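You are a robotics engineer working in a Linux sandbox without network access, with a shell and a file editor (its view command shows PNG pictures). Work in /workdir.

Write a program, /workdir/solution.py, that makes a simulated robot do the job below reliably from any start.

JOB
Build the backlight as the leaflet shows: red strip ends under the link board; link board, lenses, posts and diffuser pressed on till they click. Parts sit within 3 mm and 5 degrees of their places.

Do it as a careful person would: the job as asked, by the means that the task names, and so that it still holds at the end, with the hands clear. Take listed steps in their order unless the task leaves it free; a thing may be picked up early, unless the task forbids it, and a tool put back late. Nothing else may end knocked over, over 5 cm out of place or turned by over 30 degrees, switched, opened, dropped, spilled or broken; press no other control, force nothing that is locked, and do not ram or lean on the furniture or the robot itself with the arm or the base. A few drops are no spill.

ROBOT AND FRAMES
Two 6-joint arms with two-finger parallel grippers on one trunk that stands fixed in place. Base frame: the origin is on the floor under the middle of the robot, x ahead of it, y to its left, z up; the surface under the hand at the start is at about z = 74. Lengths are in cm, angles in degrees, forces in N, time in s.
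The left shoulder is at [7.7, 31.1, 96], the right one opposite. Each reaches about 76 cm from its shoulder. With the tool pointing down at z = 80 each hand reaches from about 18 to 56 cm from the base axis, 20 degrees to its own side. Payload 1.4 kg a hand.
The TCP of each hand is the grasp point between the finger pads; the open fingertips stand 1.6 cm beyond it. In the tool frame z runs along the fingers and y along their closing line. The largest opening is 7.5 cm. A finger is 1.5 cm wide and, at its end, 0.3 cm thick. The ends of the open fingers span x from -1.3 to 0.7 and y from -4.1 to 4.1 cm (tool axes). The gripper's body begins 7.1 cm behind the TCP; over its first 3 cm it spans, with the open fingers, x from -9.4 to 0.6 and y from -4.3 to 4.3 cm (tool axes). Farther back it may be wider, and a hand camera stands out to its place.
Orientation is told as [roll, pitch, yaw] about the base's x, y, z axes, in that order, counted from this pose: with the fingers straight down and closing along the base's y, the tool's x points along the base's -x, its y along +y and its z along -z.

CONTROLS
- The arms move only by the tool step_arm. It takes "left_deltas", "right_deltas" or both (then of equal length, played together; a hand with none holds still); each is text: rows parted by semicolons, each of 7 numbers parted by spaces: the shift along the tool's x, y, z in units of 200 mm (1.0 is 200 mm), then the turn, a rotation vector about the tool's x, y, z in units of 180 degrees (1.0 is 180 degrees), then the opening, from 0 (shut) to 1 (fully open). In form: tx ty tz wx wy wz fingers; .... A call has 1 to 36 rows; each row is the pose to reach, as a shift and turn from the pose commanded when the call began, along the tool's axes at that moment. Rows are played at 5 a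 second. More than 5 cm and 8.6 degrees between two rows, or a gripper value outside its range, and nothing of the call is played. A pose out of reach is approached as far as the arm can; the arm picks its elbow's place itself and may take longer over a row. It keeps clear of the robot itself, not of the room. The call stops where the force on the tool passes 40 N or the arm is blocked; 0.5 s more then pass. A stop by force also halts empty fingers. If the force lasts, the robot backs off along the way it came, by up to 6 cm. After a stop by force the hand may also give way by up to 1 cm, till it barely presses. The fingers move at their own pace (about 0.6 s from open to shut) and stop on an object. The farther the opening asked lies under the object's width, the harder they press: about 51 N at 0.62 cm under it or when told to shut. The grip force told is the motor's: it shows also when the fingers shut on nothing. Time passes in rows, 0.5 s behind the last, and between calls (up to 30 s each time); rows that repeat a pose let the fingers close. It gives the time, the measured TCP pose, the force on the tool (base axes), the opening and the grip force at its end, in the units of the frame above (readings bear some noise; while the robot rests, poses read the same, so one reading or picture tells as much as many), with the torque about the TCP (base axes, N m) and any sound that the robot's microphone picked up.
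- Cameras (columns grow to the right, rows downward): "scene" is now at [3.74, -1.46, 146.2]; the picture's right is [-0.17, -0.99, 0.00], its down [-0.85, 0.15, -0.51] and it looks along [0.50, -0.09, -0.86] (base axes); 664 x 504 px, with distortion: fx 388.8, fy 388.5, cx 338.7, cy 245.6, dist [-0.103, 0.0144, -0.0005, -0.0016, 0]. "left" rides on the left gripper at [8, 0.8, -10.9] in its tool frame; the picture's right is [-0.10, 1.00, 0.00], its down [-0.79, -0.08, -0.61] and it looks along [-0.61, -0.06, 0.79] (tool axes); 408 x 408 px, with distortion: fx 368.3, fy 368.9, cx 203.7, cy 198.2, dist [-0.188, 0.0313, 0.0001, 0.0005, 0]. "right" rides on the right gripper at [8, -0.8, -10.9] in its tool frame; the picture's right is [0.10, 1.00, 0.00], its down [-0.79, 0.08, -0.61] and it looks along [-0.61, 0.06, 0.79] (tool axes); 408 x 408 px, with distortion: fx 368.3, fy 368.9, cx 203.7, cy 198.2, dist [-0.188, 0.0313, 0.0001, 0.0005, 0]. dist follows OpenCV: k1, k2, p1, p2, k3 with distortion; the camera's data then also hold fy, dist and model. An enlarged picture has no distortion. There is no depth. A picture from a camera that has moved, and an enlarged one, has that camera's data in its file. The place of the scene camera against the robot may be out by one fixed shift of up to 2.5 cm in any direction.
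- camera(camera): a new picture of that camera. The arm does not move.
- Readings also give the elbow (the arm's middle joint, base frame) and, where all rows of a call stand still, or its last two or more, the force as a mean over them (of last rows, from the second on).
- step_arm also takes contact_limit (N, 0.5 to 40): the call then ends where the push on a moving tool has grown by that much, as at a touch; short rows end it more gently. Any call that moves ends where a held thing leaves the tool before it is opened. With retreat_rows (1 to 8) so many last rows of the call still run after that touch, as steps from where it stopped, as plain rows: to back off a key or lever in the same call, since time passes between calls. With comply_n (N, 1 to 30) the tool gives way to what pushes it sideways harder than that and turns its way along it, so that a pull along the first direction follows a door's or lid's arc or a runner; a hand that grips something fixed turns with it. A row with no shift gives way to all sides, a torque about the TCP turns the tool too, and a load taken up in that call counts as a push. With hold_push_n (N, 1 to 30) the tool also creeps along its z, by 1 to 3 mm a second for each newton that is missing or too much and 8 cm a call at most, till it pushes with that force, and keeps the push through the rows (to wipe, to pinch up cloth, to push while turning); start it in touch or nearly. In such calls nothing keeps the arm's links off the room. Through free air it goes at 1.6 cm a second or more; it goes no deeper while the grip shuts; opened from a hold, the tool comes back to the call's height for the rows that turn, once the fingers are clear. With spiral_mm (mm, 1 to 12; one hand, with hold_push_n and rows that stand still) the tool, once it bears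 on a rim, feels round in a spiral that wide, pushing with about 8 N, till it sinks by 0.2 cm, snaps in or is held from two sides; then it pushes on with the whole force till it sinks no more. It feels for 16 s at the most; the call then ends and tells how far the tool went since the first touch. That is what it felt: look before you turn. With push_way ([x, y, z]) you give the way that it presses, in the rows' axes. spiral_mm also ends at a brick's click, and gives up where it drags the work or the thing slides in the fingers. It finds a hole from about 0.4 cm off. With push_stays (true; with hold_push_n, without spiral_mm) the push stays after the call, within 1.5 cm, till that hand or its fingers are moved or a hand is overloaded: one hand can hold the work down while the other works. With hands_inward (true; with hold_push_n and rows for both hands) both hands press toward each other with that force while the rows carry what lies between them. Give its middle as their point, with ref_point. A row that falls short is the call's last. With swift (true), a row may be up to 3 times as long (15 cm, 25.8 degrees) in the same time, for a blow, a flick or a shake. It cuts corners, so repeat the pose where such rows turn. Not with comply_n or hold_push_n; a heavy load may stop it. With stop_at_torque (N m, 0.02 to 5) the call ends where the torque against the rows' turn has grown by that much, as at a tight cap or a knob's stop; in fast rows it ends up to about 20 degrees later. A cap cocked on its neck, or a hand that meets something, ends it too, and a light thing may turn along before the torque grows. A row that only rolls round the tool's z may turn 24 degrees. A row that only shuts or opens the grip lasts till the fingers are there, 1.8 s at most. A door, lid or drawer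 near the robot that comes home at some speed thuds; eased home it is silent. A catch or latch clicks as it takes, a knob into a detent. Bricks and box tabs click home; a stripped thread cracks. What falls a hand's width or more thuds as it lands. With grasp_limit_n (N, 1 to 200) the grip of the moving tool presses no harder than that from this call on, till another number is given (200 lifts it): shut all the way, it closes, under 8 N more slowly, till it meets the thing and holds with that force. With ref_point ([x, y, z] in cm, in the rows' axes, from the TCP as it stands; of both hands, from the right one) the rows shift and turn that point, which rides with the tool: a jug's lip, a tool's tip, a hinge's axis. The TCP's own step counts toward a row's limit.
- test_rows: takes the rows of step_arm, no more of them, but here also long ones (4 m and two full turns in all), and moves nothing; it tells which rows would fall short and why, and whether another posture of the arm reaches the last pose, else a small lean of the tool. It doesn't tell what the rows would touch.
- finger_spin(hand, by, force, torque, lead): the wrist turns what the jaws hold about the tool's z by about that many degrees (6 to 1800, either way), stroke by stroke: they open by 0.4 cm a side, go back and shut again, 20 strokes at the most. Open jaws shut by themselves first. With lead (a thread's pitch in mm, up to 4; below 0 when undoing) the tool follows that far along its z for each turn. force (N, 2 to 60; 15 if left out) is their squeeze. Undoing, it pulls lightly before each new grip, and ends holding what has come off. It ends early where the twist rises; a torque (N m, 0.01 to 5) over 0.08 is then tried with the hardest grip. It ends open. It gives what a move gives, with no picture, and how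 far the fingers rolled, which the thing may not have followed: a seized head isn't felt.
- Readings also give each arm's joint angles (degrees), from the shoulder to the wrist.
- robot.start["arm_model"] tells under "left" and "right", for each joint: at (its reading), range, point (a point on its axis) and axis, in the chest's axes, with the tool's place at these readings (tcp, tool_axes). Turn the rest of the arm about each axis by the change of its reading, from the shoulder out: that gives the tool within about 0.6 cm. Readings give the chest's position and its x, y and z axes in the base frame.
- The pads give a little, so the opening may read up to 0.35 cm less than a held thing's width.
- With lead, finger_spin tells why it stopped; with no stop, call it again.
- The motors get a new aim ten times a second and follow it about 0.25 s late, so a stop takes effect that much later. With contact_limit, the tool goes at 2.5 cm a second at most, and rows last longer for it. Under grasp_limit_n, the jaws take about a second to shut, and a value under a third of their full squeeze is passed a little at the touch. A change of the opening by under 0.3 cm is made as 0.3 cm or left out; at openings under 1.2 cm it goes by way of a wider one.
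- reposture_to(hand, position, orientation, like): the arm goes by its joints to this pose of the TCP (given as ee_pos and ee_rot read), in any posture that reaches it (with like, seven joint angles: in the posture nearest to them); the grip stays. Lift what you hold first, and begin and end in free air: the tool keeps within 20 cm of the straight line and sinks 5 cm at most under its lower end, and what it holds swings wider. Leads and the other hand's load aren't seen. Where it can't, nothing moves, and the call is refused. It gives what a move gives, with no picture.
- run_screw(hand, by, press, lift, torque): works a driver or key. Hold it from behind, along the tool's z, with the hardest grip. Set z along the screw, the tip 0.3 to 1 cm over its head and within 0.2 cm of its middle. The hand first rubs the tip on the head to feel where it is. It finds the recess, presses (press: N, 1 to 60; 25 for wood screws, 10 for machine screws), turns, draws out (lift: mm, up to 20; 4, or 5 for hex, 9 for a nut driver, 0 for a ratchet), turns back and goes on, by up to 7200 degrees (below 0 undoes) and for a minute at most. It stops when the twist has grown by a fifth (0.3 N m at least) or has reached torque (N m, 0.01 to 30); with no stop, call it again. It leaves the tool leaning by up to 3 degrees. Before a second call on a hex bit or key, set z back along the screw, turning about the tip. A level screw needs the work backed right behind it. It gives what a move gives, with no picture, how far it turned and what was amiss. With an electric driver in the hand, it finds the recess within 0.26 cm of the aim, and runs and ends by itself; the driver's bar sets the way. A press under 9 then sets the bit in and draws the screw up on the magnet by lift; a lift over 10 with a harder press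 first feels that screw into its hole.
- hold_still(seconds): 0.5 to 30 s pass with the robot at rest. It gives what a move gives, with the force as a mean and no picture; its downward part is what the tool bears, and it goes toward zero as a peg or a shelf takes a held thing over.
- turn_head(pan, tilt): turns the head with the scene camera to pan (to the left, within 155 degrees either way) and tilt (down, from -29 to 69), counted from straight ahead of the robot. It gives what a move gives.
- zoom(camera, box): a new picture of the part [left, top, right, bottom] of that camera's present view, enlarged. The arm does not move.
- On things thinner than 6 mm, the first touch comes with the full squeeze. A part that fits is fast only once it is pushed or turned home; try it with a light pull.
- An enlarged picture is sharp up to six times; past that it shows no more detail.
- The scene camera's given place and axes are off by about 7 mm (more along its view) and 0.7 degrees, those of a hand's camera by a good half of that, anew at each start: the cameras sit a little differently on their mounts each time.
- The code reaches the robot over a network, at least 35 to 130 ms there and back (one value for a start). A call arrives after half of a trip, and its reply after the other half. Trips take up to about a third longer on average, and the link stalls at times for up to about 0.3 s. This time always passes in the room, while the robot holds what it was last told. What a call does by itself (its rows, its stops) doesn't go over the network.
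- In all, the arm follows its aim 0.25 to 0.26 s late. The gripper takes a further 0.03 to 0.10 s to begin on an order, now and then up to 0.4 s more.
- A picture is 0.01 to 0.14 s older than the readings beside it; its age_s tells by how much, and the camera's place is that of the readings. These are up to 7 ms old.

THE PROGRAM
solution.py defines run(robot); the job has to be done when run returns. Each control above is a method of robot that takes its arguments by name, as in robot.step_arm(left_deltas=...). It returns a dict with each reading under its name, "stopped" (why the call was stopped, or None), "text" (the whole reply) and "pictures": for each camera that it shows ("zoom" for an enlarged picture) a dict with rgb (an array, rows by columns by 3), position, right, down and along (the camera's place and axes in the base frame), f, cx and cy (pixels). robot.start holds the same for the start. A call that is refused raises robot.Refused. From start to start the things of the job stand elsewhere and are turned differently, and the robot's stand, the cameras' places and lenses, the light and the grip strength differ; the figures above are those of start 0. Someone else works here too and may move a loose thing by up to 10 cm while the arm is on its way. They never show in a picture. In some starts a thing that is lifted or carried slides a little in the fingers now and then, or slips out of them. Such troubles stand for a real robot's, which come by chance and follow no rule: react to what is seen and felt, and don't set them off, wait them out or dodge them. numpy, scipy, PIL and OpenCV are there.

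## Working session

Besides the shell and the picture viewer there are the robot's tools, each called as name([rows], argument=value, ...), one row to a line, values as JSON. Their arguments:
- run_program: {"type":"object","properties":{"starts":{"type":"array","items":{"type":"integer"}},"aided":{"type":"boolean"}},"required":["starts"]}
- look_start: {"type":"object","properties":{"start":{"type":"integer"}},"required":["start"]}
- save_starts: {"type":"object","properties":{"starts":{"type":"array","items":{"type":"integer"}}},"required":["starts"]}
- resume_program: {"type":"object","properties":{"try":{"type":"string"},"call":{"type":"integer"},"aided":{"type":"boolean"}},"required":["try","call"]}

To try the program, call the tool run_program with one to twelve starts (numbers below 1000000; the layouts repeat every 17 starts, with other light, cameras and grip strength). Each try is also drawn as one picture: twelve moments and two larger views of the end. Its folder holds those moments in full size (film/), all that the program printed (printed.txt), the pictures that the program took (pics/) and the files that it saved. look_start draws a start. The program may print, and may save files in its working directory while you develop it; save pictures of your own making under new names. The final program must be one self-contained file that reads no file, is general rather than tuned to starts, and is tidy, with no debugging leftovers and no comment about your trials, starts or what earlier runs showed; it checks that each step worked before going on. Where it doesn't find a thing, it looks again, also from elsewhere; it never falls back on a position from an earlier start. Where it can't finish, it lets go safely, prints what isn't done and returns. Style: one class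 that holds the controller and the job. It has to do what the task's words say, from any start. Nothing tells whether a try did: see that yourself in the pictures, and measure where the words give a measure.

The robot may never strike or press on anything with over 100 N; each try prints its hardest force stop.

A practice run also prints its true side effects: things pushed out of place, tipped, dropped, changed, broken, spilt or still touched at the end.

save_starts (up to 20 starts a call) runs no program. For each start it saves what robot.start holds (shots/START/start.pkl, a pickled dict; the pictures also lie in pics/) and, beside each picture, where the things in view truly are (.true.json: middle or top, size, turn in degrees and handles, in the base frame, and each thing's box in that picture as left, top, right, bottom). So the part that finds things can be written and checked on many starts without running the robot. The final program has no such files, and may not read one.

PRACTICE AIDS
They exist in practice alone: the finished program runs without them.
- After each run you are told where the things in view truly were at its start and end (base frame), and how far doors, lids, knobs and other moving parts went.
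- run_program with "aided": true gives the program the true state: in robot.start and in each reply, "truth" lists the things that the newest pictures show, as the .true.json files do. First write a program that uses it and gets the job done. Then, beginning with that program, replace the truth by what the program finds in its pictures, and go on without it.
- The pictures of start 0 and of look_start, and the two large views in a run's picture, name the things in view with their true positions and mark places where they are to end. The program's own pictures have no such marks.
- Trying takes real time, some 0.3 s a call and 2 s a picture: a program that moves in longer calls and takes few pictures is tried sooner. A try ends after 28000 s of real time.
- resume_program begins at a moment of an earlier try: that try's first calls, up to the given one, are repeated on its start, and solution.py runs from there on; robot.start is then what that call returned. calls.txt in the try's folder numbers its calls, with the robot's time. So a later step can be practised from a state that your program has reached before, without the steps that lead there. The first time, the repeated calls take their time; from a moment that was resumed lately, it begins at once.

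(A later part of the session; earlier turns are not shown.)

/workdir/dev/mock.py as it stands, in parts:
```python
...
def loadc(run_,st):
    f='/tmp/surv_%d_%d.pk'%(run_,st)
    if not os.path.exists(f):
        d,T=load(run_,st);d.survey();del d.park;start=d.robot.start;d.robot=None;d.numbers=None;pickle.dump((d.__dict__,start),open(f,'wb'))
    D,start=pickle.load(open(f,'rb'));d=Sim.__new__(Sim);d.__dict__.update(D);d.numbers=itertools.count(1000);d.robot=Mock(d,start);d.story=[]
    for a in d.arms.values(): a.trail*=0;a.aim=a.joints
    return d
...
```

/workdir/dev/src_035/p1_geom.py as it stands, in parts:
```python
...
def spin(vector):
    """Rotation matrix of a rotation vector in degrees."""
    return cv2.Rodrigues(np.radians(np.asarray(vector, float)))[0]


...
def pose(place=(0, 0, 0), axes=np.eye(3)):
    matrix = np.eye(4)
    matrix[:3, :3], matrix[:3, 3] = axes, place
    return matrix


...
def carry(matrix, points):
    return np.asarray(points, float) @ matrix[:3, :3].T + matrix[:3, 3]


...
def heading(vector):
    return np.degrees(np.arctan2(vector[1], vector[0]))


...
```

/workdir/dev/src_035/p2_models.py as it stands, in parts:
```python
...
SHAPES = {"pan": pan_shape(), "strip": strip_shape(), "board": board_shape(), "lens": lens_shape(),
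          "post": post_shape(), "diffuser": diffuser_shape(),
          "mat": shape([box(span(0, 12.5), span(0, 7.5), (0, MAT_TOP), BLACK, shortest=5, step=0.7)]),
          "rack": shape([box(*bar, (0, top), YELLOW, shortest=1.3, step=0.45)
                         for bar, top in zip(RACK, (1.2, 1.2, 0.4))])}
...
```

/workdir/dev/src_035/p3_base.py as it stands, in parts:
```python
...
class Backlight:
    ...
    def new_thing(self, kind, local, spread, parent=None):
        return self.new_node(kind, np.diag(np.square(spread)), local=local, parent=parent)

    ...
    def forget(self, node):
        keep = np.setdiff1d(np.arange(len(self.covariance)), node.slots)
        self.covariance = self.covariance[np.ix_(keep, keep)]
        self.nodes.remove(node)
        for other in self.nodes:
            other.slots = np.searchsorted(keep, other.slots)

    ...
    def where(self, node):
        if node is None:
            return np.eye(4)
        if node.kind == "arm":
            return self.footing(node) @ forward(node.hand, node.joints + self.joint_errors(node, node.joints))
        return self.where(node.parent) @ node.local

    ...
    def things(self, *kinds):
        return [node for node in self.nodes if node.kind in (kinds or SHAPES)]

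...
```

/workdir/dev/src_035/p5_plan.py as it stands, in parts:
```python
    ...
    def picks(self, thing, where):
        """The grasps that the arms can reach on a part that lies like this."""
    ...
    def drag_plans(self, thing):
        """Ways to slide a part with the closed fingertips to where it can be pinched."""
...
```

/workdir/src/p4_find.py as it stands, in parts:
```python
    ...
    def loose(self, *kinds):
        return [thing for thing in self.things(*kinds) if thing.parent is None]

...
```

```bash
cd /workdir; sed -n 1760,2173p solution.py
```

```text
                if np.isfinite(costs.min()):
                    hold = inverse(where) @ tools[costs.argmin()]
                    yield Record(arm=arm, thing=thing, way=way, cost=costs.min(), hold=hold)

    # ------------------------------------------------------------ handling

    def lift(self, arm, height=APPROACH):
        self.glide(arm, self.drawn_in(arm, shifted(self.where(arm), height * Z)))

    def come_over(self, arm, thing, hold):
        """Travels to a point over a loose part and makes sure that the part still lies there."""
        before = self.where(thing)
        self.go(arm, shifted(before @ hold, APPROACH * Z))
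        picture, seen = self.look_at(arm, thing)
        if seen or self.observe(picture, thing, ASTRAY, least=max(0.75 - 0.07 * self.mishaps, 0.5)) is not False:
            return
        self.forget(thing)
        self.rummage(arm, picture, before[:3, 3])
        self.up_to_date &= self.missing(thing.kind) <= 0 and thing.kind != "diffuser"    # too large for one view
        raise RuntimeError(f"the {thing.kind} does not lie as it did")

    def pick(self, grasp):
        arm, thing = grasp.arm, grasp.thing

        def goal(height=0.0):
            return shifted(self.where(thing) @ grasp.hold, height * Z)

        arm.opening = grasp.opening
        self.setbacks.append(goal())
        self.come_over(arm, thing, grasp.hold)
        room = clearance(self.heights(thing), goal(), hand_points(grasp.opening, grasp.width))
        if room < -0.3 or (room > 0.3 and grasp.thin) or joint_margin(self.true_joints(arm, goal())) < 0.3:
            raise RuntimeError(f"the {thing.kind} needs another grasp")
        for height in (1.5, 0.6):
            self.glide(arm, goal(height))
            self.look_at(arm, thing, goal()[:3, 3])
        for _ in range(4):
            miss = twist_to(goal(), self.where(arm))
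            if miss[2] < -0.1:
                self.glide(arm, goal(), 0.5, free=False)
            elif norm(miss[:2]) > 0.2 and not grasp.thin:
                self.trim(arm, goal()[:3, 3], miss * (1, 1, 0, 0, 0, 0))
        if twist_to(goal(), self.where(arm))[2] < -0.6:
            raise RuntimeError(f"something keeps the fingers from the {thing.kind}")
        if grasp.thin:
            self.push(arm, 3)
        if thing.kind in ROUND:    # its size in a close view tells how far off it is
            self.look_at(arm, thing, carry(self.where(thing), SHAPES[thing.kind].middle), 55)
        offset = twist_to(inverse(self.where(arm)) @ goal(), np.eye(4))
        self.up_to_date, was_up_to_date = False, self.up_to_date
        width = self.grip(arm, 0)
        if not -0.36 < width - grasp.width < 0.15:
            raise RuntimeError(f"the fingers missed the {thing.kind}")
        # The pads centre the part and turn it square; in their own plane it stays as it lay.
        held = nudged(np.eye(4), offset * (1, 0, 1, 0, 1, 0)) @ inverse(grasp.hold)
        self.reattach(thing, arm, self.where(arm) @ held, [0.1, 0.05, 0.1, 1.5, 1.5, 1])
        arm.grasp, self.up_to_date = grasp, was_up_to_date
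        self.lift(arm)
        self.check_hold(arm, self.snap(arm, None if SHAPES[thing.kind].radius > 6 else self.where(arm)[:3, 3]))
        self.setbacks.pop()

    def check_hold(self, arm, picture):
        """Sees how the held part sits in the fingers, for it may have slid."""
        grasp = arm.grasp
        if self.reply[arm.hand + "_width"] < grasp.width - 0.5:
            raise RuntimeError(f"the {grasp.thing.kind} has left the fingers")
        fits = [self.compare(picture, grasp.thing, doubt) for doubt in (CREPT, SLID)]
        fits = [fit for fit in fits if fit and fit.count >= 24 and fit.share > 0.5]
        if fits:    # where the outline in view fits many poses, a slide must show plainly
            margin = {"lens": 0.25, "post": 0.25, "diffuser": 0.15}.get(grasp.thing.kind, 0.06)
            self.absorb(max(fits, key=lambda fit: fit.share - margin * (fit is not fits[0])))
        grasp.hold = inverse(grasp.thing.local)

    def let_go(self, arm, gap):
        self.grip(arm, self.reply[arm.hand + "_width"] + gap)
        arm.grasp = None

    def put_down(self, arm, plan):
        """Sets the held part down on the way to its seat."""
        thing, carried = arm.grasp.thing, plan.tool @ arm.grasp.thing.local

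        def goal(height):
            return shifted(carried @ inverse(thing.local), height * Z)

        self.detour += DETOUR
        self.go(arm, goal(APPROACH))
        picture = self.snap(arm)
        self.check_hold(arm, picture)
        self.take_in(picture, thing)
        if angle(goal(0)[:3, 2], plan.tool[:3, 2]) > 5:
            raise RuntimeError(f"the {thing.kind} has turned in the fingers")
        self.glide(arm, goal(0.6))
        self.glide(arm, goal(0), 0.5, free=False)
        self.push(arm, 2.5, rows=2)
        self.push(arm, 0, rows=1)
        miss = twist_to(self.where(thing), carried)
        if norm(miss[:3]) > 1.5 or miss[2] > 0.55 + 0.3 * self.mishaps:
            self.setbacks.append(plan.tool)
            raise RuntimeError(f"the {thing.kind} does not come down on the table")
        self.let_go(arm, 0.9)
        self.reattach(thing, None, nudged(plan.rest, miss * (1, 1, 0, 0, 0, 1)), [0.2, 0.2, 0.03, 0.7, 0.7, 4])
        self.tie(thing, arm)
        self.lift(arm)
        self.come_over(arm, thing, inverse(self.where(thing)) @ shifted(self.where(arm), -APPROACH * Z))

    def drag(self, plan):
        """Slides a part with the closed fingertips, resting lightly on it or just behind it."""
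        arm, thing = plan.arm, plan.thing
        arm.opening = 0.0
        self.come_over(arm, thing, plan.hold)
        self.glide(arm, shifted(self.where(thing) @ plan.hold, Z))
        self.look_at(arm, thing, self.where(thing)[:3, 3])
        start = self.where(thing) @ plan.hold
        self.setbacks.append(start)
        self.forget(thing)
        self.up_to_date = False
        self.glide(arm, start, 0.5, free=False)
        self.push(arm, 2)
        load = self.loaded(arm, 2)
        path = [self.motor_joints(arm, shifted(start, length * plan.way)) + load
                for length in np.linspace(1, DRAG + 1, 6)]
        self.play(arm, self.rows_along(arm, path, 0.15))
        self.lift(arm)

    def press(self, arm, hardest):
        """Presses down, harder and harder, till something clicks. Tells whether it did."""
        before, force = self.clicks, 8.0
        while True:
            pushed = self.attempt(self.push, arm, force)
            felt = norm(self.reply[arm.hand + "_ft_force"])
            harder = min(force + 6, hardest, force * 38 / max(felt, 1))
            if self.clicks > before or harder < force + 1 or not pushed:
                break
            force = harder
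        self.attempt(self.push, arm, 0.5, 2)
        return self.clicks > before

    def look_at_seat(self, arm, near):
        """Sees the held part and the pan in one picture, and makes sure that the pan has not been moved."""
        thing = arm.grasp.thing
        point = carry(self.where(arm), 1.5 * Z) if near and SHAPES[thing.kind].radius < 6 else None
        picture = self.snap(arm, point, 110)
        self.check_hold(arm, picture)
        for node in self.things("strip", "lens") if thing.kind == "lens" else ():
            self.loosen(node, PLAY * (node.parent is self.pan))
        fits = [self.compare(picture, node) for node in self.things() if self.pan in (node, node.parent)]
        fits = [fit for fit in fits if fit and fit.count >= 24]
        if not near and fits and sum(fit.share * fit.count for fit in fits) < 0.5 * sum(fit.count for fit in fits):
            self.up_to_date = False
            raise RuntimeError("the pan is not where it was")
        for fit in fits:
            self.observe(picture, fit.node, least=0.52)
        if thing.kind == "diffuser" or abs(arm.grasp.hold[0, 3]) > 6:    # the hand's camera misses its far end
            self.observe(self.view_of_pan(), thing, least=0.55)

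    def view_of_pan(self):
        """An enlarged picture of the pan from the scene camera."""
        lens = prepare(self.robot.start["pictures"]["scene"])
        pixel = project(lens, carry(inverse(self.where(self.head)), self.where(self.pan)[:3, 3] + 3 * Z))
        box_ = [*(pixel - (125, 95)).astype(int).tolist(), *(pixel + (125, 95)).astype(int).tolist()]
        picture = prepare(self.call("zoom", camera="scene", box=box_)["pictures"]["zoom"])
        picture.camera, picture.turned = self.head, np.eye(4)
        return picture

    def miss(self, thing, goal, where):
        """The twist that takes a part from a pose to its goal, and how far that moves the part's holes sideways."""
        twist = twist_to(goal, where) * (1, 1, 1, 1, 1, thing.kind not in ROUND)
        return twist, norm(twist[:2]) + np.radians(abs(twist[5])) * 0.6 * SHAPES[thing.kind].radius

    def line_up(self, arm, entry):
        """Brings the held part, by looking and trimming, to where the shoulder will lower it into its place."""
        thing = arm.grasp.thing
        for attempt in range(8):
            self.look_at_seat(arm, near=True)
            where = self.where(thing)
            height = where[2, 3] - entry()[2, 3]
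            miss, aside = self.miss(thing, entry(), self.lowered(arm, where, height))
            slant = norm(miss[3:5]) / (1 + 0.15 * attempt)
            if not 0.15 < height < 0.9 or norm(miss[:2]) > 0.5 or slant > (1.1 if SHAPES[thing.kind].radius > 6 else 3):
                if height < 0.9:
                    self.lift(arm, 1.2)
                self.glide(arm, self.lowered(arm, entry(), -HOVER) @ inverse(thing.local))
            elif aside > 0.07 + 0.03 * attempt:
                self.trim(arm, where[:3, 3], miss)
            else:
                return
        raise RuntimeError(f"the {thing.kind} can't be lined up")

    def ease_in(self, arm, place):
        """Lowers the held part by the shoulder alone; if it lands on its pins, slides it till it drops over them."""
        thing, clicks = arm.grasp.thing, self.clicks
        slide, drop = np.zeros(6), twist_to(self.where(thing), place())[2]
        for attempt in range(9):
            self.trim(arm, self.where(thing)[:3, 3], slide, drop + 0.27)
            self.look_at_seat(arm, near=True)
            miss, aside = self.miss(thing, place(UNPRESSED[thing.kind]), self.where(thing))
            if self.clicks > clicks or np.hypot(aside, min(miss[2], 0)) < (0.5 if thing.kind == "diffuser" else 0.22):
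                return
            if aside > 0.8 or miss[2] < -0.8:    # something may lie in the way
                self.up_to_date = False
                break
            slide, drop = miss * (1 + 0.15 * (attempt + 1) / max(aside, 0.25)), 0
            if attempt > 3 or (attempt > 0 and aside < 0.12):    # the view does not tell the way: feel round
                slide = miss + np.r_[0.33 * spin(135 * attempt * Z) @ X, 0, 0, 0]
        raise RuntimeError(f"the {thing.kind} came down beside its place")

    def install(self, arm, seat, turn):
        """Takes the held part to its seat, presses it home and lets go."""
        thing = arm.grasp.thing

        def place(height=ENTRY[seat.kind]):
            return shifted(self.site(seat) @ turn, height * Z)

        self.setbacks.append(place(0) @ inverse(thing.local))
        self.go(arm, place(APPROACH) @ inverse(thing.local))
        self.look_at_seat(arm, near=False)
        tool = place(0) @ inverse(thing.local)
        if (clearance(self.heights(), tool, hand_points(arm.grasp.width)) < -0.3
                or joint_margin(self.true_joints(arm, tool)) < 0.3):
            raise RuntimeError(f"the {thing.kind} has turned in the fingers")
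        self.glide(arm, shifted(self.lowered(arm, place(), -HOVER), 0.9 * Z) @ inverse(thing.local))
        self.look_at_seat(arm, near=True)
        self.glide(arm, self.lowered(arm, place(), -HOVER) @ inverse(thing.local))
        self.line_up(arm, place)
        before = self.clicks
        self.ease_in(arm, place)
        if seat.kind in ("strip", "diffuser"):
            self.push(arm, PUSH[seat.kind])
            if twist_to(self.where(thing), place(0))[2] > 0.28 + 0.3 * (seat.kind == "diffuser"):
                raise RuntimeError(f"the {thing.kind} does not go down")
            self.push(arm, 0.5, rows=2)
        elif self.clicks == before and not self.press(arm, min(PUSH[seat.kind] + 2 * len(self.setbacks), 38)):
            arm.grasp.failed = True
            raise RuntimeError(f"the {thing.kind} did not click")
        self.let_go(arm, 0.6)
        self.reattach(thing, self.pan, place(0), 0.02)
        self.loosen(self.pan, (0.03, 0.03, 0, 0, 0, 0.1))
        seat.thing = thing
        self.setbacks.pop()
        self.lift(arm)
        if seat.kind == "strip":
            self.check_seat(seat, self.snap(arm))

    def check_seat(self, seat, picture):
        """Measures how a part that does not click lies; one that is not down on its place counts as loose again."""
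        thing = seat.thing
        home = thing.local
        self.take_in(picture, thing)
        seen = self.observe(picture, thing, (0.2, 0.2, 0.2, 2, 1, 1), least=0.55)
        ends = SHAPES[thing.kind].corners
        apart = norm(carry(thing.local, ends) - carry(home, ends)).max()
        if seen is False or apart > (0.36 if seat.kind == "strip" else 0.6):
            seat.thing, self.up_to_date = None, bool(seen) and self.up_to_date
            self.reattach(thing, None, self.where(thing), [0.1, 0.1, 0.1, 1, 1, 1])
            raise RuntimeError(f"the {thing.kind} is not down on its place")
        self.reattach(thing, self.pan, self.where(self.pan) @ home, [0.04, 0.04, 0.03, 0.3, 0.1, 0.2])

    def press_on(self, spot):
        """Presses with closed fingertips on a spot, given in the pan's frame. Tells whether something clicked."""
        point, options = carry(self.where(self.pan), spot), []
        for arm, lean, roll in itertools.product(self.arms.values(), range(-10, 31, 5), range(-90, 91, 30)):
            axes = spin(heading(point - shoulder(arm.hand)) * Z) @ spin(-lean * Y) @ spin(roll * Z) @ DOWN
            tool = pose(point - FINGER_TIP * axes[:, 2], axes)
            cost = self.visit_costs(arm, tool[None])[0] + abs(lean) / 10 + cramp(arm.hand, tool, 34)
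            options.append(Record(cost=cost, arm=arm, tool=tool))
        best = min(options, key=lambda option: option.cost)
        if not np.isfinite(best.cost):
            return False
        best.arm.opening = 0.0
        self.go(best.arm, shifted(best.tool, 2 * Z))
        self.grip(best.arm, 0, rows=2)
        self.glide(best.arm, best.tool, 0.4, free=False)
        clicked = self.press(best.arm, 38)
        self.lift(best.arm, 3)
        return clicked

    # ------------------------------------------------------------ the job

    def get_bearings(self):
        """Finds the things, and learns how arms and cameras truly stand."""
        self.call("turn_head", pan=float(self.robot.start["head pan, tilt"][0]), tilt=58)
        self.survey()
        for _ in range(3):
            seen = [self.calibrate(arm) for arm in self.arms.values()]
            if not self.survey() and all(seen):
                break
            for arm in self.arms.values():
                self.loosen(arm, JOINT_ERROR_SPREAD.ravel())
                self.loosen(arm.parent, BASE_SPREAD)
        self.oriented = True

    def recover(self):
        """After a mishap: frees the hands from the work, and notes a part that has been lost."""
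        afresh = self.mishaps % 4 == 3    # when mishaps mount up, nothing is taken on trust
        for arm in self.arms.values():
            width = self.reply[arm.hand + "_width"]
            if arm.grasp and width < arm.grasp.width - 0.5:
                self.forget(arm.grasp.thing)
                arm.grasp, self.up_to_date = None, False
            if not arm.grasp and arm.opening < width + 0.3:
                self.grip(arm, width + 0.8)
            low = carry(self.where(arm), self.bulk(arm))[:, 2].min()
            if low < TABLE + 4.2:
                self.lift(arm, TABLE + 4.8 - low)
            arm.aim_known &= self.lag(arm) < 1.6 and not afresh
        self.up_to_date &= not afresh

    def advance(self, seat):
        """Does the next thing that brings a part nearer to a seat."""
        if not self.up_to_date:
            self.survey()
        arm = self.holder()
        if arm:
            grasp = arm.grasp
            grasp.heights = self.heights()
            cost, turn = self.seat_plan(grasp, seat)
            cost += 100 * grasp.failed
            plan = self.best_rest(grasp, seat) if cost > self.detour else None
            if plan and plan.total + self.detour - DETOUR / 2 < cost:
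                return self.put_down(arm, plan)
            return self.install(arm, seat, turn) if np.isfinite(cost) else self.unload()
        if not self.loose(seat.kind):
            self.survey()
            self.search(seat.kind)
            self.mishaps += 4 * (not self.loose(seat.kind))
        grasp = self.best_grasp(self.candidates(seat.kind), seat)
        if grasp:
            return self.pick(grasp)
        plans = [plan for thing in self.loose(seat.kind) for plan in self.drag_plans(thing)]
        if plans:
            return self.drag(min(plans, key=lambda plan: plan.cost))
        for thing in self.loose(seat.kind)[:1]:
            self.peer(self.where(thing)[:3, 3], next(self.rolls), thing)
        raise RuntimeError(f"no {seat.kind} can be reached")

    def persist(self, what, done, step, *arguments):
        """Repeats a step, through some mishaps, till something is done."""
        self.setbacks, self.mishaps, self.detour = [], 0, DETOUR
        for _ in range(40):
            if not self.attempt(step, *arguments):
                self.mishaps += 1
                self.attempt(self.recover)
            if done():
                return
            if self.mishaps > 13:
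                break
        raise RuntimeError(f"gave up on {what}")

    def fill(self, seat):
        self.persist(f"a {seat.kind}", lambda: seat.thing, self.advance, seat)

    def inspect(self):
        """Makes sure that the parts put in so far are on their places, before the next one covers them."""
        self.survey()
        picture = self.view_of_pan()
        self.observe(picture, self.pan)
        least = 0.7 if self.next_seat().kind == "board" else 0.4
        for seat in self.seats:
            if seat.thing and self.observe(picture, seat.thing, least=least) is False:
                self.note(f"a {seat.kind} has left its place")
                self.forget(seat.thing)
                seat.thing, self.up_to_date = None, False

    def close_cover(self):
        """Presses the diffuser home: in its middle, else along its frame."""
        self.park_both()
        self.check_seat(self.seats[-1], self.view_of_pan())
        self.closed = any(self.press_on(spot) for spot in COVER_SPOTS)
        if not self.closed:
            raise RuntimeError("the diffuser did not click")

    def next_seat(self):
        return next((seat for seat in self.seats if not seat.thing), None)

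    def assemble(self):
        self.persist("finding the things", lambda: self.oriented, self.get_bearings)
        for _ in range(len(self.seats) + 8):
            if self.next_seat() and self.next_seat().kind in ("board", "diffuser"):
                self.attempt(self.inspect)
            if self.next_seat():
                self.fill(self.next_seat())
            elif not self.attempt(self.close_cover):
                self.recover()
            if self.closed:
                return

    def unload(self):
        """Lays a part that is still in a hand on a free place, as it hangs in the fingers."""
        arm = self.holder()
        if arm:
            thing, heights = arm.grasp.thing, self.heights()
            places = self.free_places(next(seat for seat in self.seats if seat.kind == thing.kind), heights)
            hanging = self.where(thing)[:3, :3]
            lengthwise = spin(-heading(hanging[:, int(thing.kind == "board")]) * Z) @ hanging
            tools = np.array([*(places.poses @ pose(axes=lengthwise) @ inverse(thing.local)), self.where(arm)])
            tools[:, 2, 3] -= clearance(heights, tools, self.bulk(arm))
            tool = tools[(self.visit_costs(arm, tools) + np.r_[places.costs, 100]).argmin()]
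            self.go(arm, shifted(tool, APPROACH * Z))
            self.glide(arm, tool, free=False)
            self.let_go(arm, 1.2)
            self.forget(thing)
            self.up_to_date = False
            self.lift(arm)

    def build(self):
        self.attempt(self.assemble)
        for step in (self.recover, self.unload, self.recover, self.park_both):
            self.attempt(step)
        undone = [seat.kind for seat in self.seats if not seat.thing] + ["the diffuser's click"] * (not self.closed)
        self.note("not done: " + ", ".join(undone) if undone else "the backlight is built")


def run(robot):
    Backlight(robot).build()
```

```bash
cd /workdir; tail -n 100 runs/034_start124/calls.txt | cut -c1-150 | head -60; ls runs/034_start124/pics | tail -50; cat dev/pv.py; cat dev/mock.py | head -150
```

```text
539 793.1 s step_arm
540 798.8 s step_arm
541 798.9 s zoom
542 799.1 s zoom
543 799.3 s zoom
544 799.5 s zoom
545 799.6 s zoom
546 799.8 s zoom
547 804.9 s step_arm
548 805.0 s camera
549 807.8 s step_arm
550 809.4 s step_arm
551 812.6 s step_arm
552 812.8 s camera
553 814.7 s step_arm
554 816.4 s step_arm
555 821.5 s step_arm
556 821.6 s camera
557 823.5 s step_arm
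558 825.2 s step_arm
559 826.0 s reposture_to
560 830.3 s step_arm
561 830.4 s zoom
562 830.6 s zoom
563 830.7 s zoom
564 830.9 s zoom
565 831.0 s zoom
566 831.1 s zoom
567 835.7 s step_arm
568 835.9 s camera
569 838.2 s step_arm
570 839.7 s step_arm
571 843.0 s step_arm
572 843.1 s camera
573 845.1 s step_arm
574 846.8 s step_arm
575 852.0 s step_arm
576 852.1 s camera
577 854.0 s step_arm
578 855.5 s step_arm
579 858.8 s step_arm
580 858.9 s camera
581 861.2 s step_arm
582 862.8 s step_arm
583 863.7 s reposture_to
584 867.1 s step_arm
585 867.3 s zoom
586 867.4 s zoom
587 867.8 s zoom
588 867.9 s zoom
589 868.1 s zoom
590 868.3 s zoom
591 872.9 s step_arm
592 873.0 s camera
593 875.1 s step_arm
594 876.7 s step_arm
595 882.0 s step_arm
596 882.2 s camera
597 884.1 s step_arm
598 885.6 s step_arm
634_zoom.json
634_zoom.png
635_zoom.json
635_zoom.png
636_zoom.json
636_zoom.png
637_zoom.json
637_zoom.png
638_zoom.json
638_zoom.png
639_zoom.json
639_zoom.png
641_left.json
641_left.png
646_left.json
646_left.png
650_left.json
650_left.png
654_left.json
654_left.png
659_zoom.json
659_zoom.png
660_zoom.json
660_zoom.png
661_zoom.json
661_zoom.png
662_zoom.json
662_zoom.png
663_zoom.json
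663_zoom.png
664_zoom.json
664_zoom.png
666_left.json
666_left.png
670_left.json
670_left.png
674_zoom.json
674_zoom.png
675_zoom.json
675_zoom.png
676_zoom.json
676_zoom.png
677_zoom.json
677_zoom.png
678_zoom.json
678_zoom.png
679_zoom.json
679_zoom.png
682_left.json
682_left.png
from off import *
def pics(run,s,ns):
    L=readlog(run,s,False);return [cv2.imdecode(list(L[n][2]['pictures'].values())[-1]['rgb'],1)[...,::-1] for n in ns]
if __name__=='__main__':
    ims=[]
    for a in sys.argv[3:]:
        r,s,n=a.split(':');ims+=pics(int(r),s,[int(x) for x in n.split(',')])
    mont([np.ascontiguousarray(i) for i in ims],cols=int(sys.argv[1]),size=int(sys.argv[2]))
from off import *
from d3 import load
import copy,warnings
warnings.simplefilter('ignore',DeprecationWarning)
class Mock:
    Refused=KeyError
    def __init__(s,d,start):
        s.start=start;s.d=d;s.r=dict(d.reply);s.cmd={h:d.read_tool(h) for h in SIDE};s.t=0;s.calls=0;s.pics=0;s.warn=[]
    def out(s,**k):
        r=dict(s.r,time_s=s.t,stopped=None,heard=None,text="",**k);return r
    def step_arm(s,**k):
        (key,txt),=k.items();h=key[:-7];rows=np.array([[float(x) for x in r.split()] for r in txt.split(';')]);prev=s.cmd[h];a=s.d.arms[h]
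        assert len(rows)<=36
        for r in rows:
            T=s.cmd[h]@pose(r[:3]*20,spin(r[3:6]*180));st=inverse(prev)@T
            if norm(st[:3,3])>5 or norm(spin_of(st))>8.6: raise KeyError('row too long %s %s'%(norm(st[:3,3]),norm(spin_of(st))))
            j=solve_joints(h,T)
            if joint_margin(j)<0: s.warn.append('limit %s %s'%(h,j))
            W=s.d.footing(a)@forward(h,j+s.d.joint_errors(a,j))
            if overreach(shifted(W,.7*X),s.d.bulk(a))>0: s.warn.append('plate %s %s'%(h,W[:3,3]))
            if not s.d.pushing and clearance(s.d.ground+(s.d.ground<75)*-5,W,s.d.bulk(a))<0: s.warn.append('tall %s %s'%(h,W[:3,3]))
            prev=T
        s.cmd[h]=T;s.t+=len(rows)/5+.7;s.calls+=1
        j=solve_joints(h,T)
        if not s.d.pushing: s.r[h+'_ee_pos']=T[:3,3];s.r[h+'_ee_rot']=Rotation.from_matrix(T[:3,:3]@DOWN).as_euler('xyz',degrees=True)
        w=rows[-1,6]*7.5;s.r[h+'_width']=max(w,s.d.between.get(h,0)-.1)
        r=s.out()
        if s.d.pushing>10: r['heard']='snap'
        return r
    def turn_head(s,**k): return s.out()
class Sim(Backlight):
    pushing=0;between={}
    def survey(s): 
        for a in s.arms.values(): s.park(a)
        s.up_to_date=True;s.robot.pics+=6;return False
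    def snap(s,*a): s.robot.pics+=1
    def take_in(s,p,*b): return s.things()
    def observe(s,*a,**k): return True
    def compare(s,*a,**k): return None
    def view_of_pan(s): return None
    def inspect(s): pass
    def rummage(s,*a): pass
    def peer(s,*a): pass
    def push(s,a,f,rows=3):
        s.pushing=f+1e-3;Backlight.push(s,a,f,rows);s.pushing=0
    def pick(s,g): s.between={g.arm.hand:g.width};s.story.append('%s%s%.0f%s'%(g.thing.kind[0],g.arm.hand[0].upper(),g.effort,'t'*int(g.thin)));Backlight.pick(s,g)
    def let_go(s,a,g): Backlight.let_go(s,a,g);s.between={}
    def put_down(s,a,p): s.story.append('v%d@%.1f'%(p.flips,carry(p.rest,SHAPES[a.grasp.thing.kind].corners)[:,2].min()-74));Backlight.put_down(s,a,p)
    def drag(s,p):
        W=s.where(p.thing);s.story.append('DRAG');Backlight.drag(s,p);s.new_thing(p.thing.kind,shifted(W,DRAG*p.way),[.1]*6)
    def note(s,t): s.story.append('<%s>'%t)
    def install(s,a,seat,turn): Backlight.install(s,a,seat,turn);s.story.append('|')
def loadc(run_,st):
    f='/tmp/surv_%d_%d.pk'%(run_,st)
    if not os.path.exists(f):
        d,T=load(run_,st);d.survey();del d.park;start=d.robot.start;d.robot=None;d.numbers=None;pickle.dump((d.__dict__,start),open(f,'wb'))
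    D,start=pickle.load(open(f,'rb'));d=Sim.__new__(Sim);d.__dict__.update(D);d.numbers=itertools.count(1000);d.robot=Mock(d,start);d.story=[]
    for a in d.arms.values(): a.trail*=0;a.aim=a.joints
    return d
if __name__=='__main__':
  for a in sys.argv[2:]:
    run_,ss=a.split(':')
    for s in map(int,ss.split(',')):
        d=loadc(int(run_),s)
        if sys.argv[1]=='v': d.log=lambda *a:print('     ',*map(fmt,a))
        t0=time.time();d.build();R=d.robot
        print(s,'cpu %.0f t %.0f calls %d pics %d'%(time.time()-t0,R.t,R.calls,R.pics),' '.join(d.story),len(R.warn),R.warn[:1],flush=True)
```

```bash
cd /workdir/runs/034_start124/pics; python3 -c "
import cv2,numpy as np
ims=[cv2.imread(f) for f in ['641_left.png','646_left.png','650_left.png','654_left.png','666_left.png','670_left.png']]
ims=[cv2.resize(i,(560,560),interpolation=cv2.INTER_CUBIC) for i in ims]
cv2.imwrite('/tmp/a.png',np.vstack([np.hstack(ims[:3]),np.hstack(ims[3:])]))"; cd /workdir/dev; cat off.py | head -80; cat d3.py; cat ed.py; cat mk.sh; cat final.py
```

```text
import os,glob,sys
os.environ['OFFLINE']='1';os.environ['OPENBLAS_NUM_THREADS']='1'
_f='/tmp/all_%d.py'%os.getuid();_s=''.join(open(f).read() for f in sorted(glob.glob('/workdir/src/p[0-9]*.py'))+['/workdir/dev/devlib.py']);open(_f,'w').write(_s);exec(compile(_s,_f,'exec'))
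from mont import mont
def rundir(n,s): return glob.glob('/workdir/runs/%03d_start%s'%(n,s))[0]
def readlog(n,s,pics=True):
    import io;f=io.BytesIO(b''.join(open(p,'rb').read() for p in sorted(glob.glob(rundir(n,s)+'/log.pk*'))));out=[]
    while True:
        try: name,k,r=pickle.load(f)
        except EOFError: return out
        if pics:
            for p in r['pictures'].values(): p['rgb']=cv2.imdecode(p['rgb'],1)
        out.append((name,k,r))
def truth(r):
    T=r.get('truth',[]);return T['things'] if isinstance(T,dict) else T
def rtool(r,h): return pose(r[h+'_ee_pos'],Rotation.from_euler('xyz',r[h+'_ee_rot'],degrees=True).as_matrix()@DOWN)
def draw(pic,fits,k=2):
    im=cv2.resize(np.clip(pic.rgb,0,255).astype(np.uint8)[...,::-1],None,fx=k,fy=k,interpolation=cv2.INTER_CUBIC)
    for f in fits:
        if f is None: continue
        for (u,v),g in zip(f.line.pixels,f.found):
            cv2.circle(im,(int((u+.5)*k*16-8),int((v+.5)*k*16-8)),12,(0,255,0) if g>.5 else (0,0,255),-1,cv2.LINE_AA,4)
    return im
from off import *
class Replay:
    """feeds stored tiles to survey()"""
    Refused=KeyError
    def __init__(s,start,tiles): s.start=start;s.tiles=list(tiles);s.k=0
    def zoom(s,**k): s.k+=1;return {'pictures':{'zoom':s.tiles[(s.k-1)%len(s.tiles)]}}
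def load(run,s):
    if run==8:
        L=pickle.load(open(rundir(8,s)+'/log.pkl','rb'));L=[('start',{},L[0])]+L[1];i=[k for k,e in enumerate(L) if e[0]=='camera'][0];Z_=L[i+1:i+6]
    else:
        L=readlog(run,s);i=[k for k,e in enumerate(L) if e[0]=='zoom' and e[1].get('camera')=='scene'][0]-1;Z_=L[i+1:i+7]
    T={}
    for e in L[i:i+7]:
        for t in truth(e[2]): T[(t['name'],tuple(t['centre']))]=t
    last=[e[2] for e in L[:i+1] if 'left_ee_pos' in e[2]][-1]
    st=L[0][2] if L[0][0]=='start' else pickle.load(open('/workdir/shots/%d/start.pkl'%(s%17),'rb'))
    d=Backlight(Replay(st,[e[2]['pictures']['zoom'] for e in Z_]));d.reply=last;d.park=lambda a:None
    for h,a in d.arms.items(): a.joints=solve_joints(h,d.read_tool(h))
    return d,list(T.values())
def check(d,T):
    T=[t for t in T if t['name'] in NAMES];pan=[t for t in T if 'pan' in t['name']][0]
    M=true_pose(pan)@inverse(d.where(d.pan));used=set();o=[]
    for n in d.things(*NAMES.values()):
        W=M@d.where(n);c=SHAPES[n.kind].corners;mid=carry(W,(c.min(0)+c.max(0))/2)
        k=int(np.argmin([norm(mid-t['centre'])+9*(NAMES[t['name']]!=n.kind) for t in T]));t=T[k];e=mid-t['centre'];tilt=angle(W[:3,2],Z);used.add(k)
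        ax=angle(W[:3,2],true_pose(t)[:3,2]) if t['tilt'] in(0,90) and n.kind!='board' else abs(tilt-t['tilt'])
        if n.kind=='pan': continue
        if norm(e)>.6 or ax>5 or abs(e[2])>.15: o.append('%s %s err %s tilt %.0f/%d ax %.0f'%(n.kind,t['centre'],e,tilt,t['tilt'],ax))
    o+=['MISSING %s %s'%(t['name'],t['centre']) for k,t in enumerate(T) if k not in used]
    print('   ',{k:d.missing(k) for k in COUNT if d.missing(k)},'\n     '.join(o))
if __name__=='__main__':
  for a in sys.argv[2:]:
    run_,ss=a.split(':')
    for s in map(int,ss.split(',')):
        d,T=load(int(run_),s)
        if sys.argv[1]=='v': d.log=lambda *a:print('     ',*map(fmt,a))
        t0=time.time();d.survey();print(s,'%.1fs'%(time.time()-t0));check(d,T)
import sys
class Ed:
    def __init__(s,p): s.p='/workdir/src/'+[f for f in __import__('os').listdir('/workdir/src') if f.startswith(p)][0];s.s=open(s.p).read()
    def rep(s,a,b,n=1):
        assert s.s.count(a)==n,(s.s.count(a),a)
        s.s=s.s.replace(a,b);return s
    def between(s,a,b,new):
        i=s.s.index(a);j=s.s.index(b,i) if b else len(s.s);s.s=s.s[:i]+new+s.s[j:];return s
    def __enter__(s): return s
    def __exit__(s,t,*a):
        if t is None: open(s.p,'w').write(s.s)
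#!/bin/bash
cd /workdir; cat dev/devhead.py src/p[0-9]*.py dev/devlib.py "${@/#/dev/}" > solution.py; python3 -m py_compile solution.py
"""writes the clean program to the given path"""
import ast,glob,sys
src=''.join(open(f).read() for f in sorted(glob.glob('/workdir/src/p[0-9]*.py')))
lines=src.split('\n');drop=set()
for n in ast.walk(ast.parse(src)):
    if isinstance(n,ast.Expr) and isinstance(n.value,ast.Call) and ast.unparse(n.value.func)=='self.log': drop|=set(range(n.lineno,n.end_lineno+1))
    if isinstance(n,ast.FunctionDef) and n.name=='log': drop|=set(range(n.lineno-1,n.end_lineno+1))
src='\n'.join(l for i,l in enumerate(lines,1) if i not in drop)
assert src.count(', found=found, line=line)')==1
src=src.replace(', found=found, line=line)',')')
ast.parse(src);open(sys.argv[1],'w').write(src)
```

View /tmp/a.png

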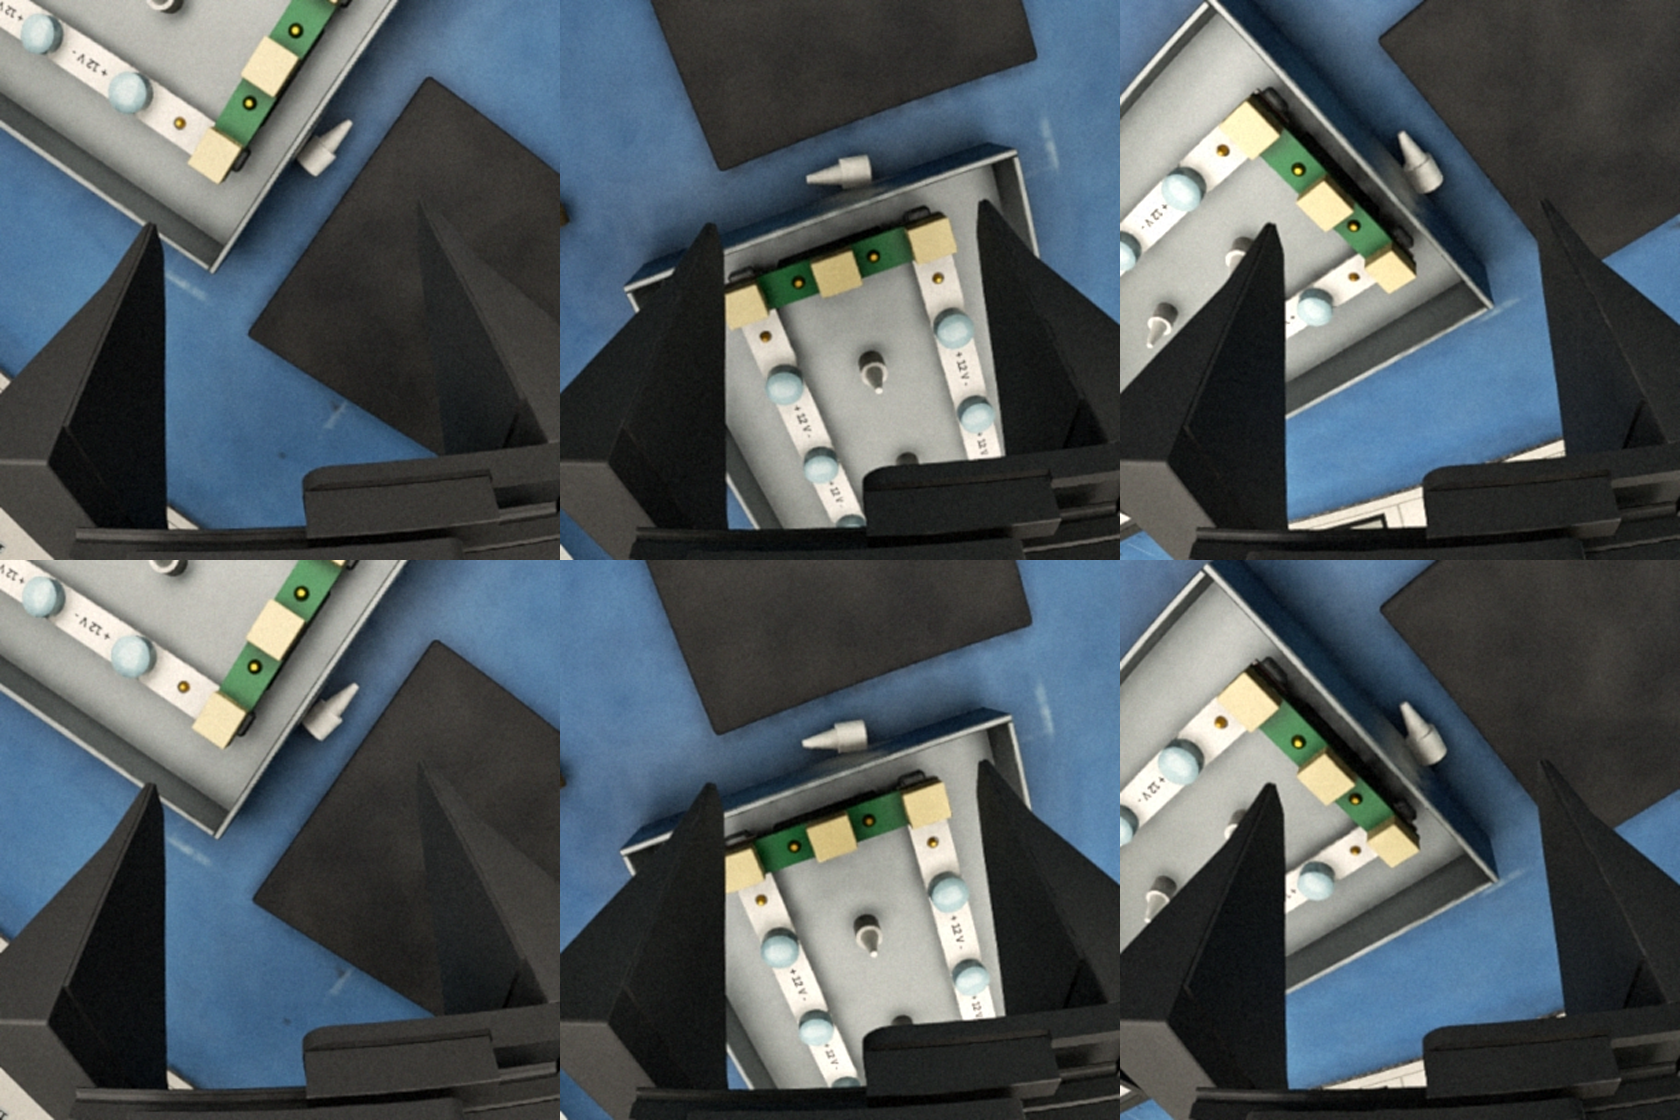

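```bash
cd /workdir/dev; export PYTHONPATH=$PYTHONPATH:.; cp /workdir/solution.py /workdir/dev/solution_034.py; ls /tmp/surv_* | head -40; nproc; cat mockall.sh; ls
```

```text
/tmp/surv_29_73.pk
/tmp/surv_8_1.pk
/tmp/surv_8_12.pk
/tmp/surv_8_7.pk
/tmp/surv_8_8.pk
/tmp/surv_9_0.pk
/tmp/surv_9_10.pk
/tmp/surv_9_13.pk
/tmp/surv_9_15.pk
/tmp/surv_9_3.pk
/tmp/surv_9_5.pk
/tmp/surv_9_9.pk
2
cd /workdir/dev; python3 mock.py q 8:1,7,8,12 9:15 > /tmp/r1.txt 2>&1 & python3 mock.py q 9:0,3,5,9,10,13 > /tmp/r2.txt 2>&1; wait; cat /tmp/r1.txt /tmp/r2.txt | sed -E 's/(<[^>]*> )\1+/\1.. /g' | cut -c1-${1:-420}
a1.py
a2.py
a3.py
a4.py
a5.py
a6.py
a7.py
a8.py
a9.py
aimlog.py
b1.py
b2.py
b3.py
c1.py
c2.py
c3.py
cond.sh
d1.py
d2.py
d3.py
d4.py
d5.py
d6.py
d7.py
d8.py
d9.py
devhead.py
devlib.py
devlib_old.py
e1.py
e2.py
e3.py
e4.py
e5.py
e6.py
e7.py
e8.py
ed.py
final.py
fitpar.py
g1.py
g2.py
g3.py
g4.py
g5.py
g6.py
g7.py
g8.py
h1.py
h2.py
h3.py
h4.py
j1.py
j2.py
j3.py
k0.py
kin0.py
land.py
lg.sh
lib0.py
lib1.py
m1.py
m2.py
m3.py
m4.py
mk.sh
mock.py
mockall.sh
models.py
mont.py
off.py
par.json
pl1.py
pl2.py
pl3.py
pl4.py
pv.py
q1.py
q10.py
q2.py
q3.py
q4.py
q5.py
q6.py
q7.py
q8.py
q9.py
r1.py
r2.py
rp.py
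sh1.py
sh2.py
sh3.py
sl1.py
solution_034.py
src_018
src_026
src_027
src_029
src_032
src_033
src_034
src_035
story.py
t1.py
t2.py
t3.py
t4.py
t5.py
t6.py
top.py
u1.py
u2.py
u3.py
u4.py
u5.py
u6.py
u7.py
u8.py
u9.py
unused.py
v0.py
w1.py
w2.py
w3.py
w4.py
w5.py
w6.py
x1.py
xplate.py
xpre.py
xprobe.py
xres.py
z1.py
z2.py
z3.py
z4.py
z5.py
z6.py
z7.py
z8.py
```

```bash
cd /workdir/dev; export PYTHONPATH=$PYTHONPATH:.; cat > n1.py <<'EOF'
from mock import *
d=loadc(9,5)
for t in d.things(): print(t.kind,d.where(t)[:3,3].round(1),round(heading(d.where(t)[:3,0])))
for t in d.loose('lens','post','strip','board'): d.forget(t)
P=d.where(d.pan);s=np.sign((P[:3,0])[1])
for gap in (0,.1,.2,.3,.5):
  for yaw in (-101,-90,-80):
    ax=spin((yaw+90+180)*Z)@spin(90*Y)
    ax=spin((-yaw-90)*-Z)@spin(90*Y)
    W=pose((0,0,74.655),ax);c=carry(W,SHAPES['post'].corners)
    wall=carry(P,(s*13.45,0,0));way=s*P[:3,0]
    W[:2,3]=(wall+way*(gap-((c-W[:3,3])@way).min())+X*1.0)[:2]
    t=d.new_thing('post',W,[.1]*6);t0=time.time()
    p=d.picks(t,W);dr=list(d.drag_plans(t))
    print(gap,yaw,W[:3,3].round(2),len(p),len(dr),[(round(heading(q.way)),round(q.cost,1)) for q in dr],'%.1f'%(time.time()-t0))
    d.forget(t)
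EOF
python3 n1.py
```

```text
pan [ 37.7 -10.3  74. ] -92
mat [42.4 18.4 74. ] 89
rack [22.2 16.8 74. ] 90
diffuser [ 36.7 -43.2  74. ] 2
strip [24.9 16.8 75.2] -90
strip [19.5 16.8 75.2] -90
board [50.9 15.  74.5] 80
lens [58.9 30.5 74. ] 0
lens [31.9 23.3 74. ] 0
lens [54.2 -7.8 74. ] 0
post [46.8 38.  74.6] 170
lens [53.  20.9 74. ] 0
lens [31.8 10.4 74. ] 0
lens [ 23.8 -11.6  74. ] 0
lens [49.5 -1.3 74. ] 0
lens [25.1 -0.7 74. ] 0
post [31.3 33.  74.6] -67
post [37.2  4.  74.5] -90
0 -101 [39.22  3.93 74.66] 0 0 [] 0.1
0 -90 [39.21  3.75 74.66] 2 0 [] 0.1
0 -80 [39.21  3.74 74.66] 0 0 [] 0.0
0.1 -101 [39.22  4.03 74.66] 0 2 [(0, np.float64(1.2)), (0, np.float64(0.1))] 0.3
0.1 -90 [39.22  3.85 74.66] 4 2 [(0, np.float64(8.2)), (0, np.float64(7.0))] 0.2
0.1 -80 [39.22  3.84 74.66] 1 2 [(0, np.float64(8.7)), (0, np.float64(7.9))] 0.3
0.2 -101 [39.23  4.13 74.66] 0 2 [(0, np.float64(0.9)), (0, np.float64(0.0))] 0.2
0.2 -90 [39.22  3.95 74.66] 6 2 [(0, np.float64(2.9)), (0, np.float64(2.0))] 0.3
0.2 -80 [39.22  3.94 74.66] 1 2 [(0, np.float64(8.7)), (0, np.float64(7.9))] 0.2
0.3 -101 [39.23  4.23 74.66] 0 2 [(0, np.float64(0.9)), (0, np.float64(0.0))] 0.3
0.3 -90 [39.23  4.05 74.66] 7 4 [(0, np.float64(2.9)), (0, np.float64(2.0)), (180, np.float64(0.6)), (180, np.float64(-0.4))] 0.5
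0.3 -80 [39.22  4.04 74.66] 2 4 [(0, np.float64(7.5)), (0, np.float64(6.9)), (180, np.float64(5.6)), (180, np.float64(4.7))] 0.4
0.5 -101 [39.24  4.43 74.66] 5 2 [(0, np.float64(-0.2)), (0, np.float64(-0.8))] 0.2
0.5 -90 [39.23  4.25 74.66] 7 4 [(0, np.float64(0.6)), (0, np.float64(1.0)), (180, np.float64(-0.4)), (180, np.float64(-1.3))] 0.4
0.5 -80 [39.23  4.24 74.66] 2 4 [(0, np.float64(1.4)), (0, np.float64(1.6)), (180, np.float64(0.9)), (180, np.float64(1.0))] 0.4
```

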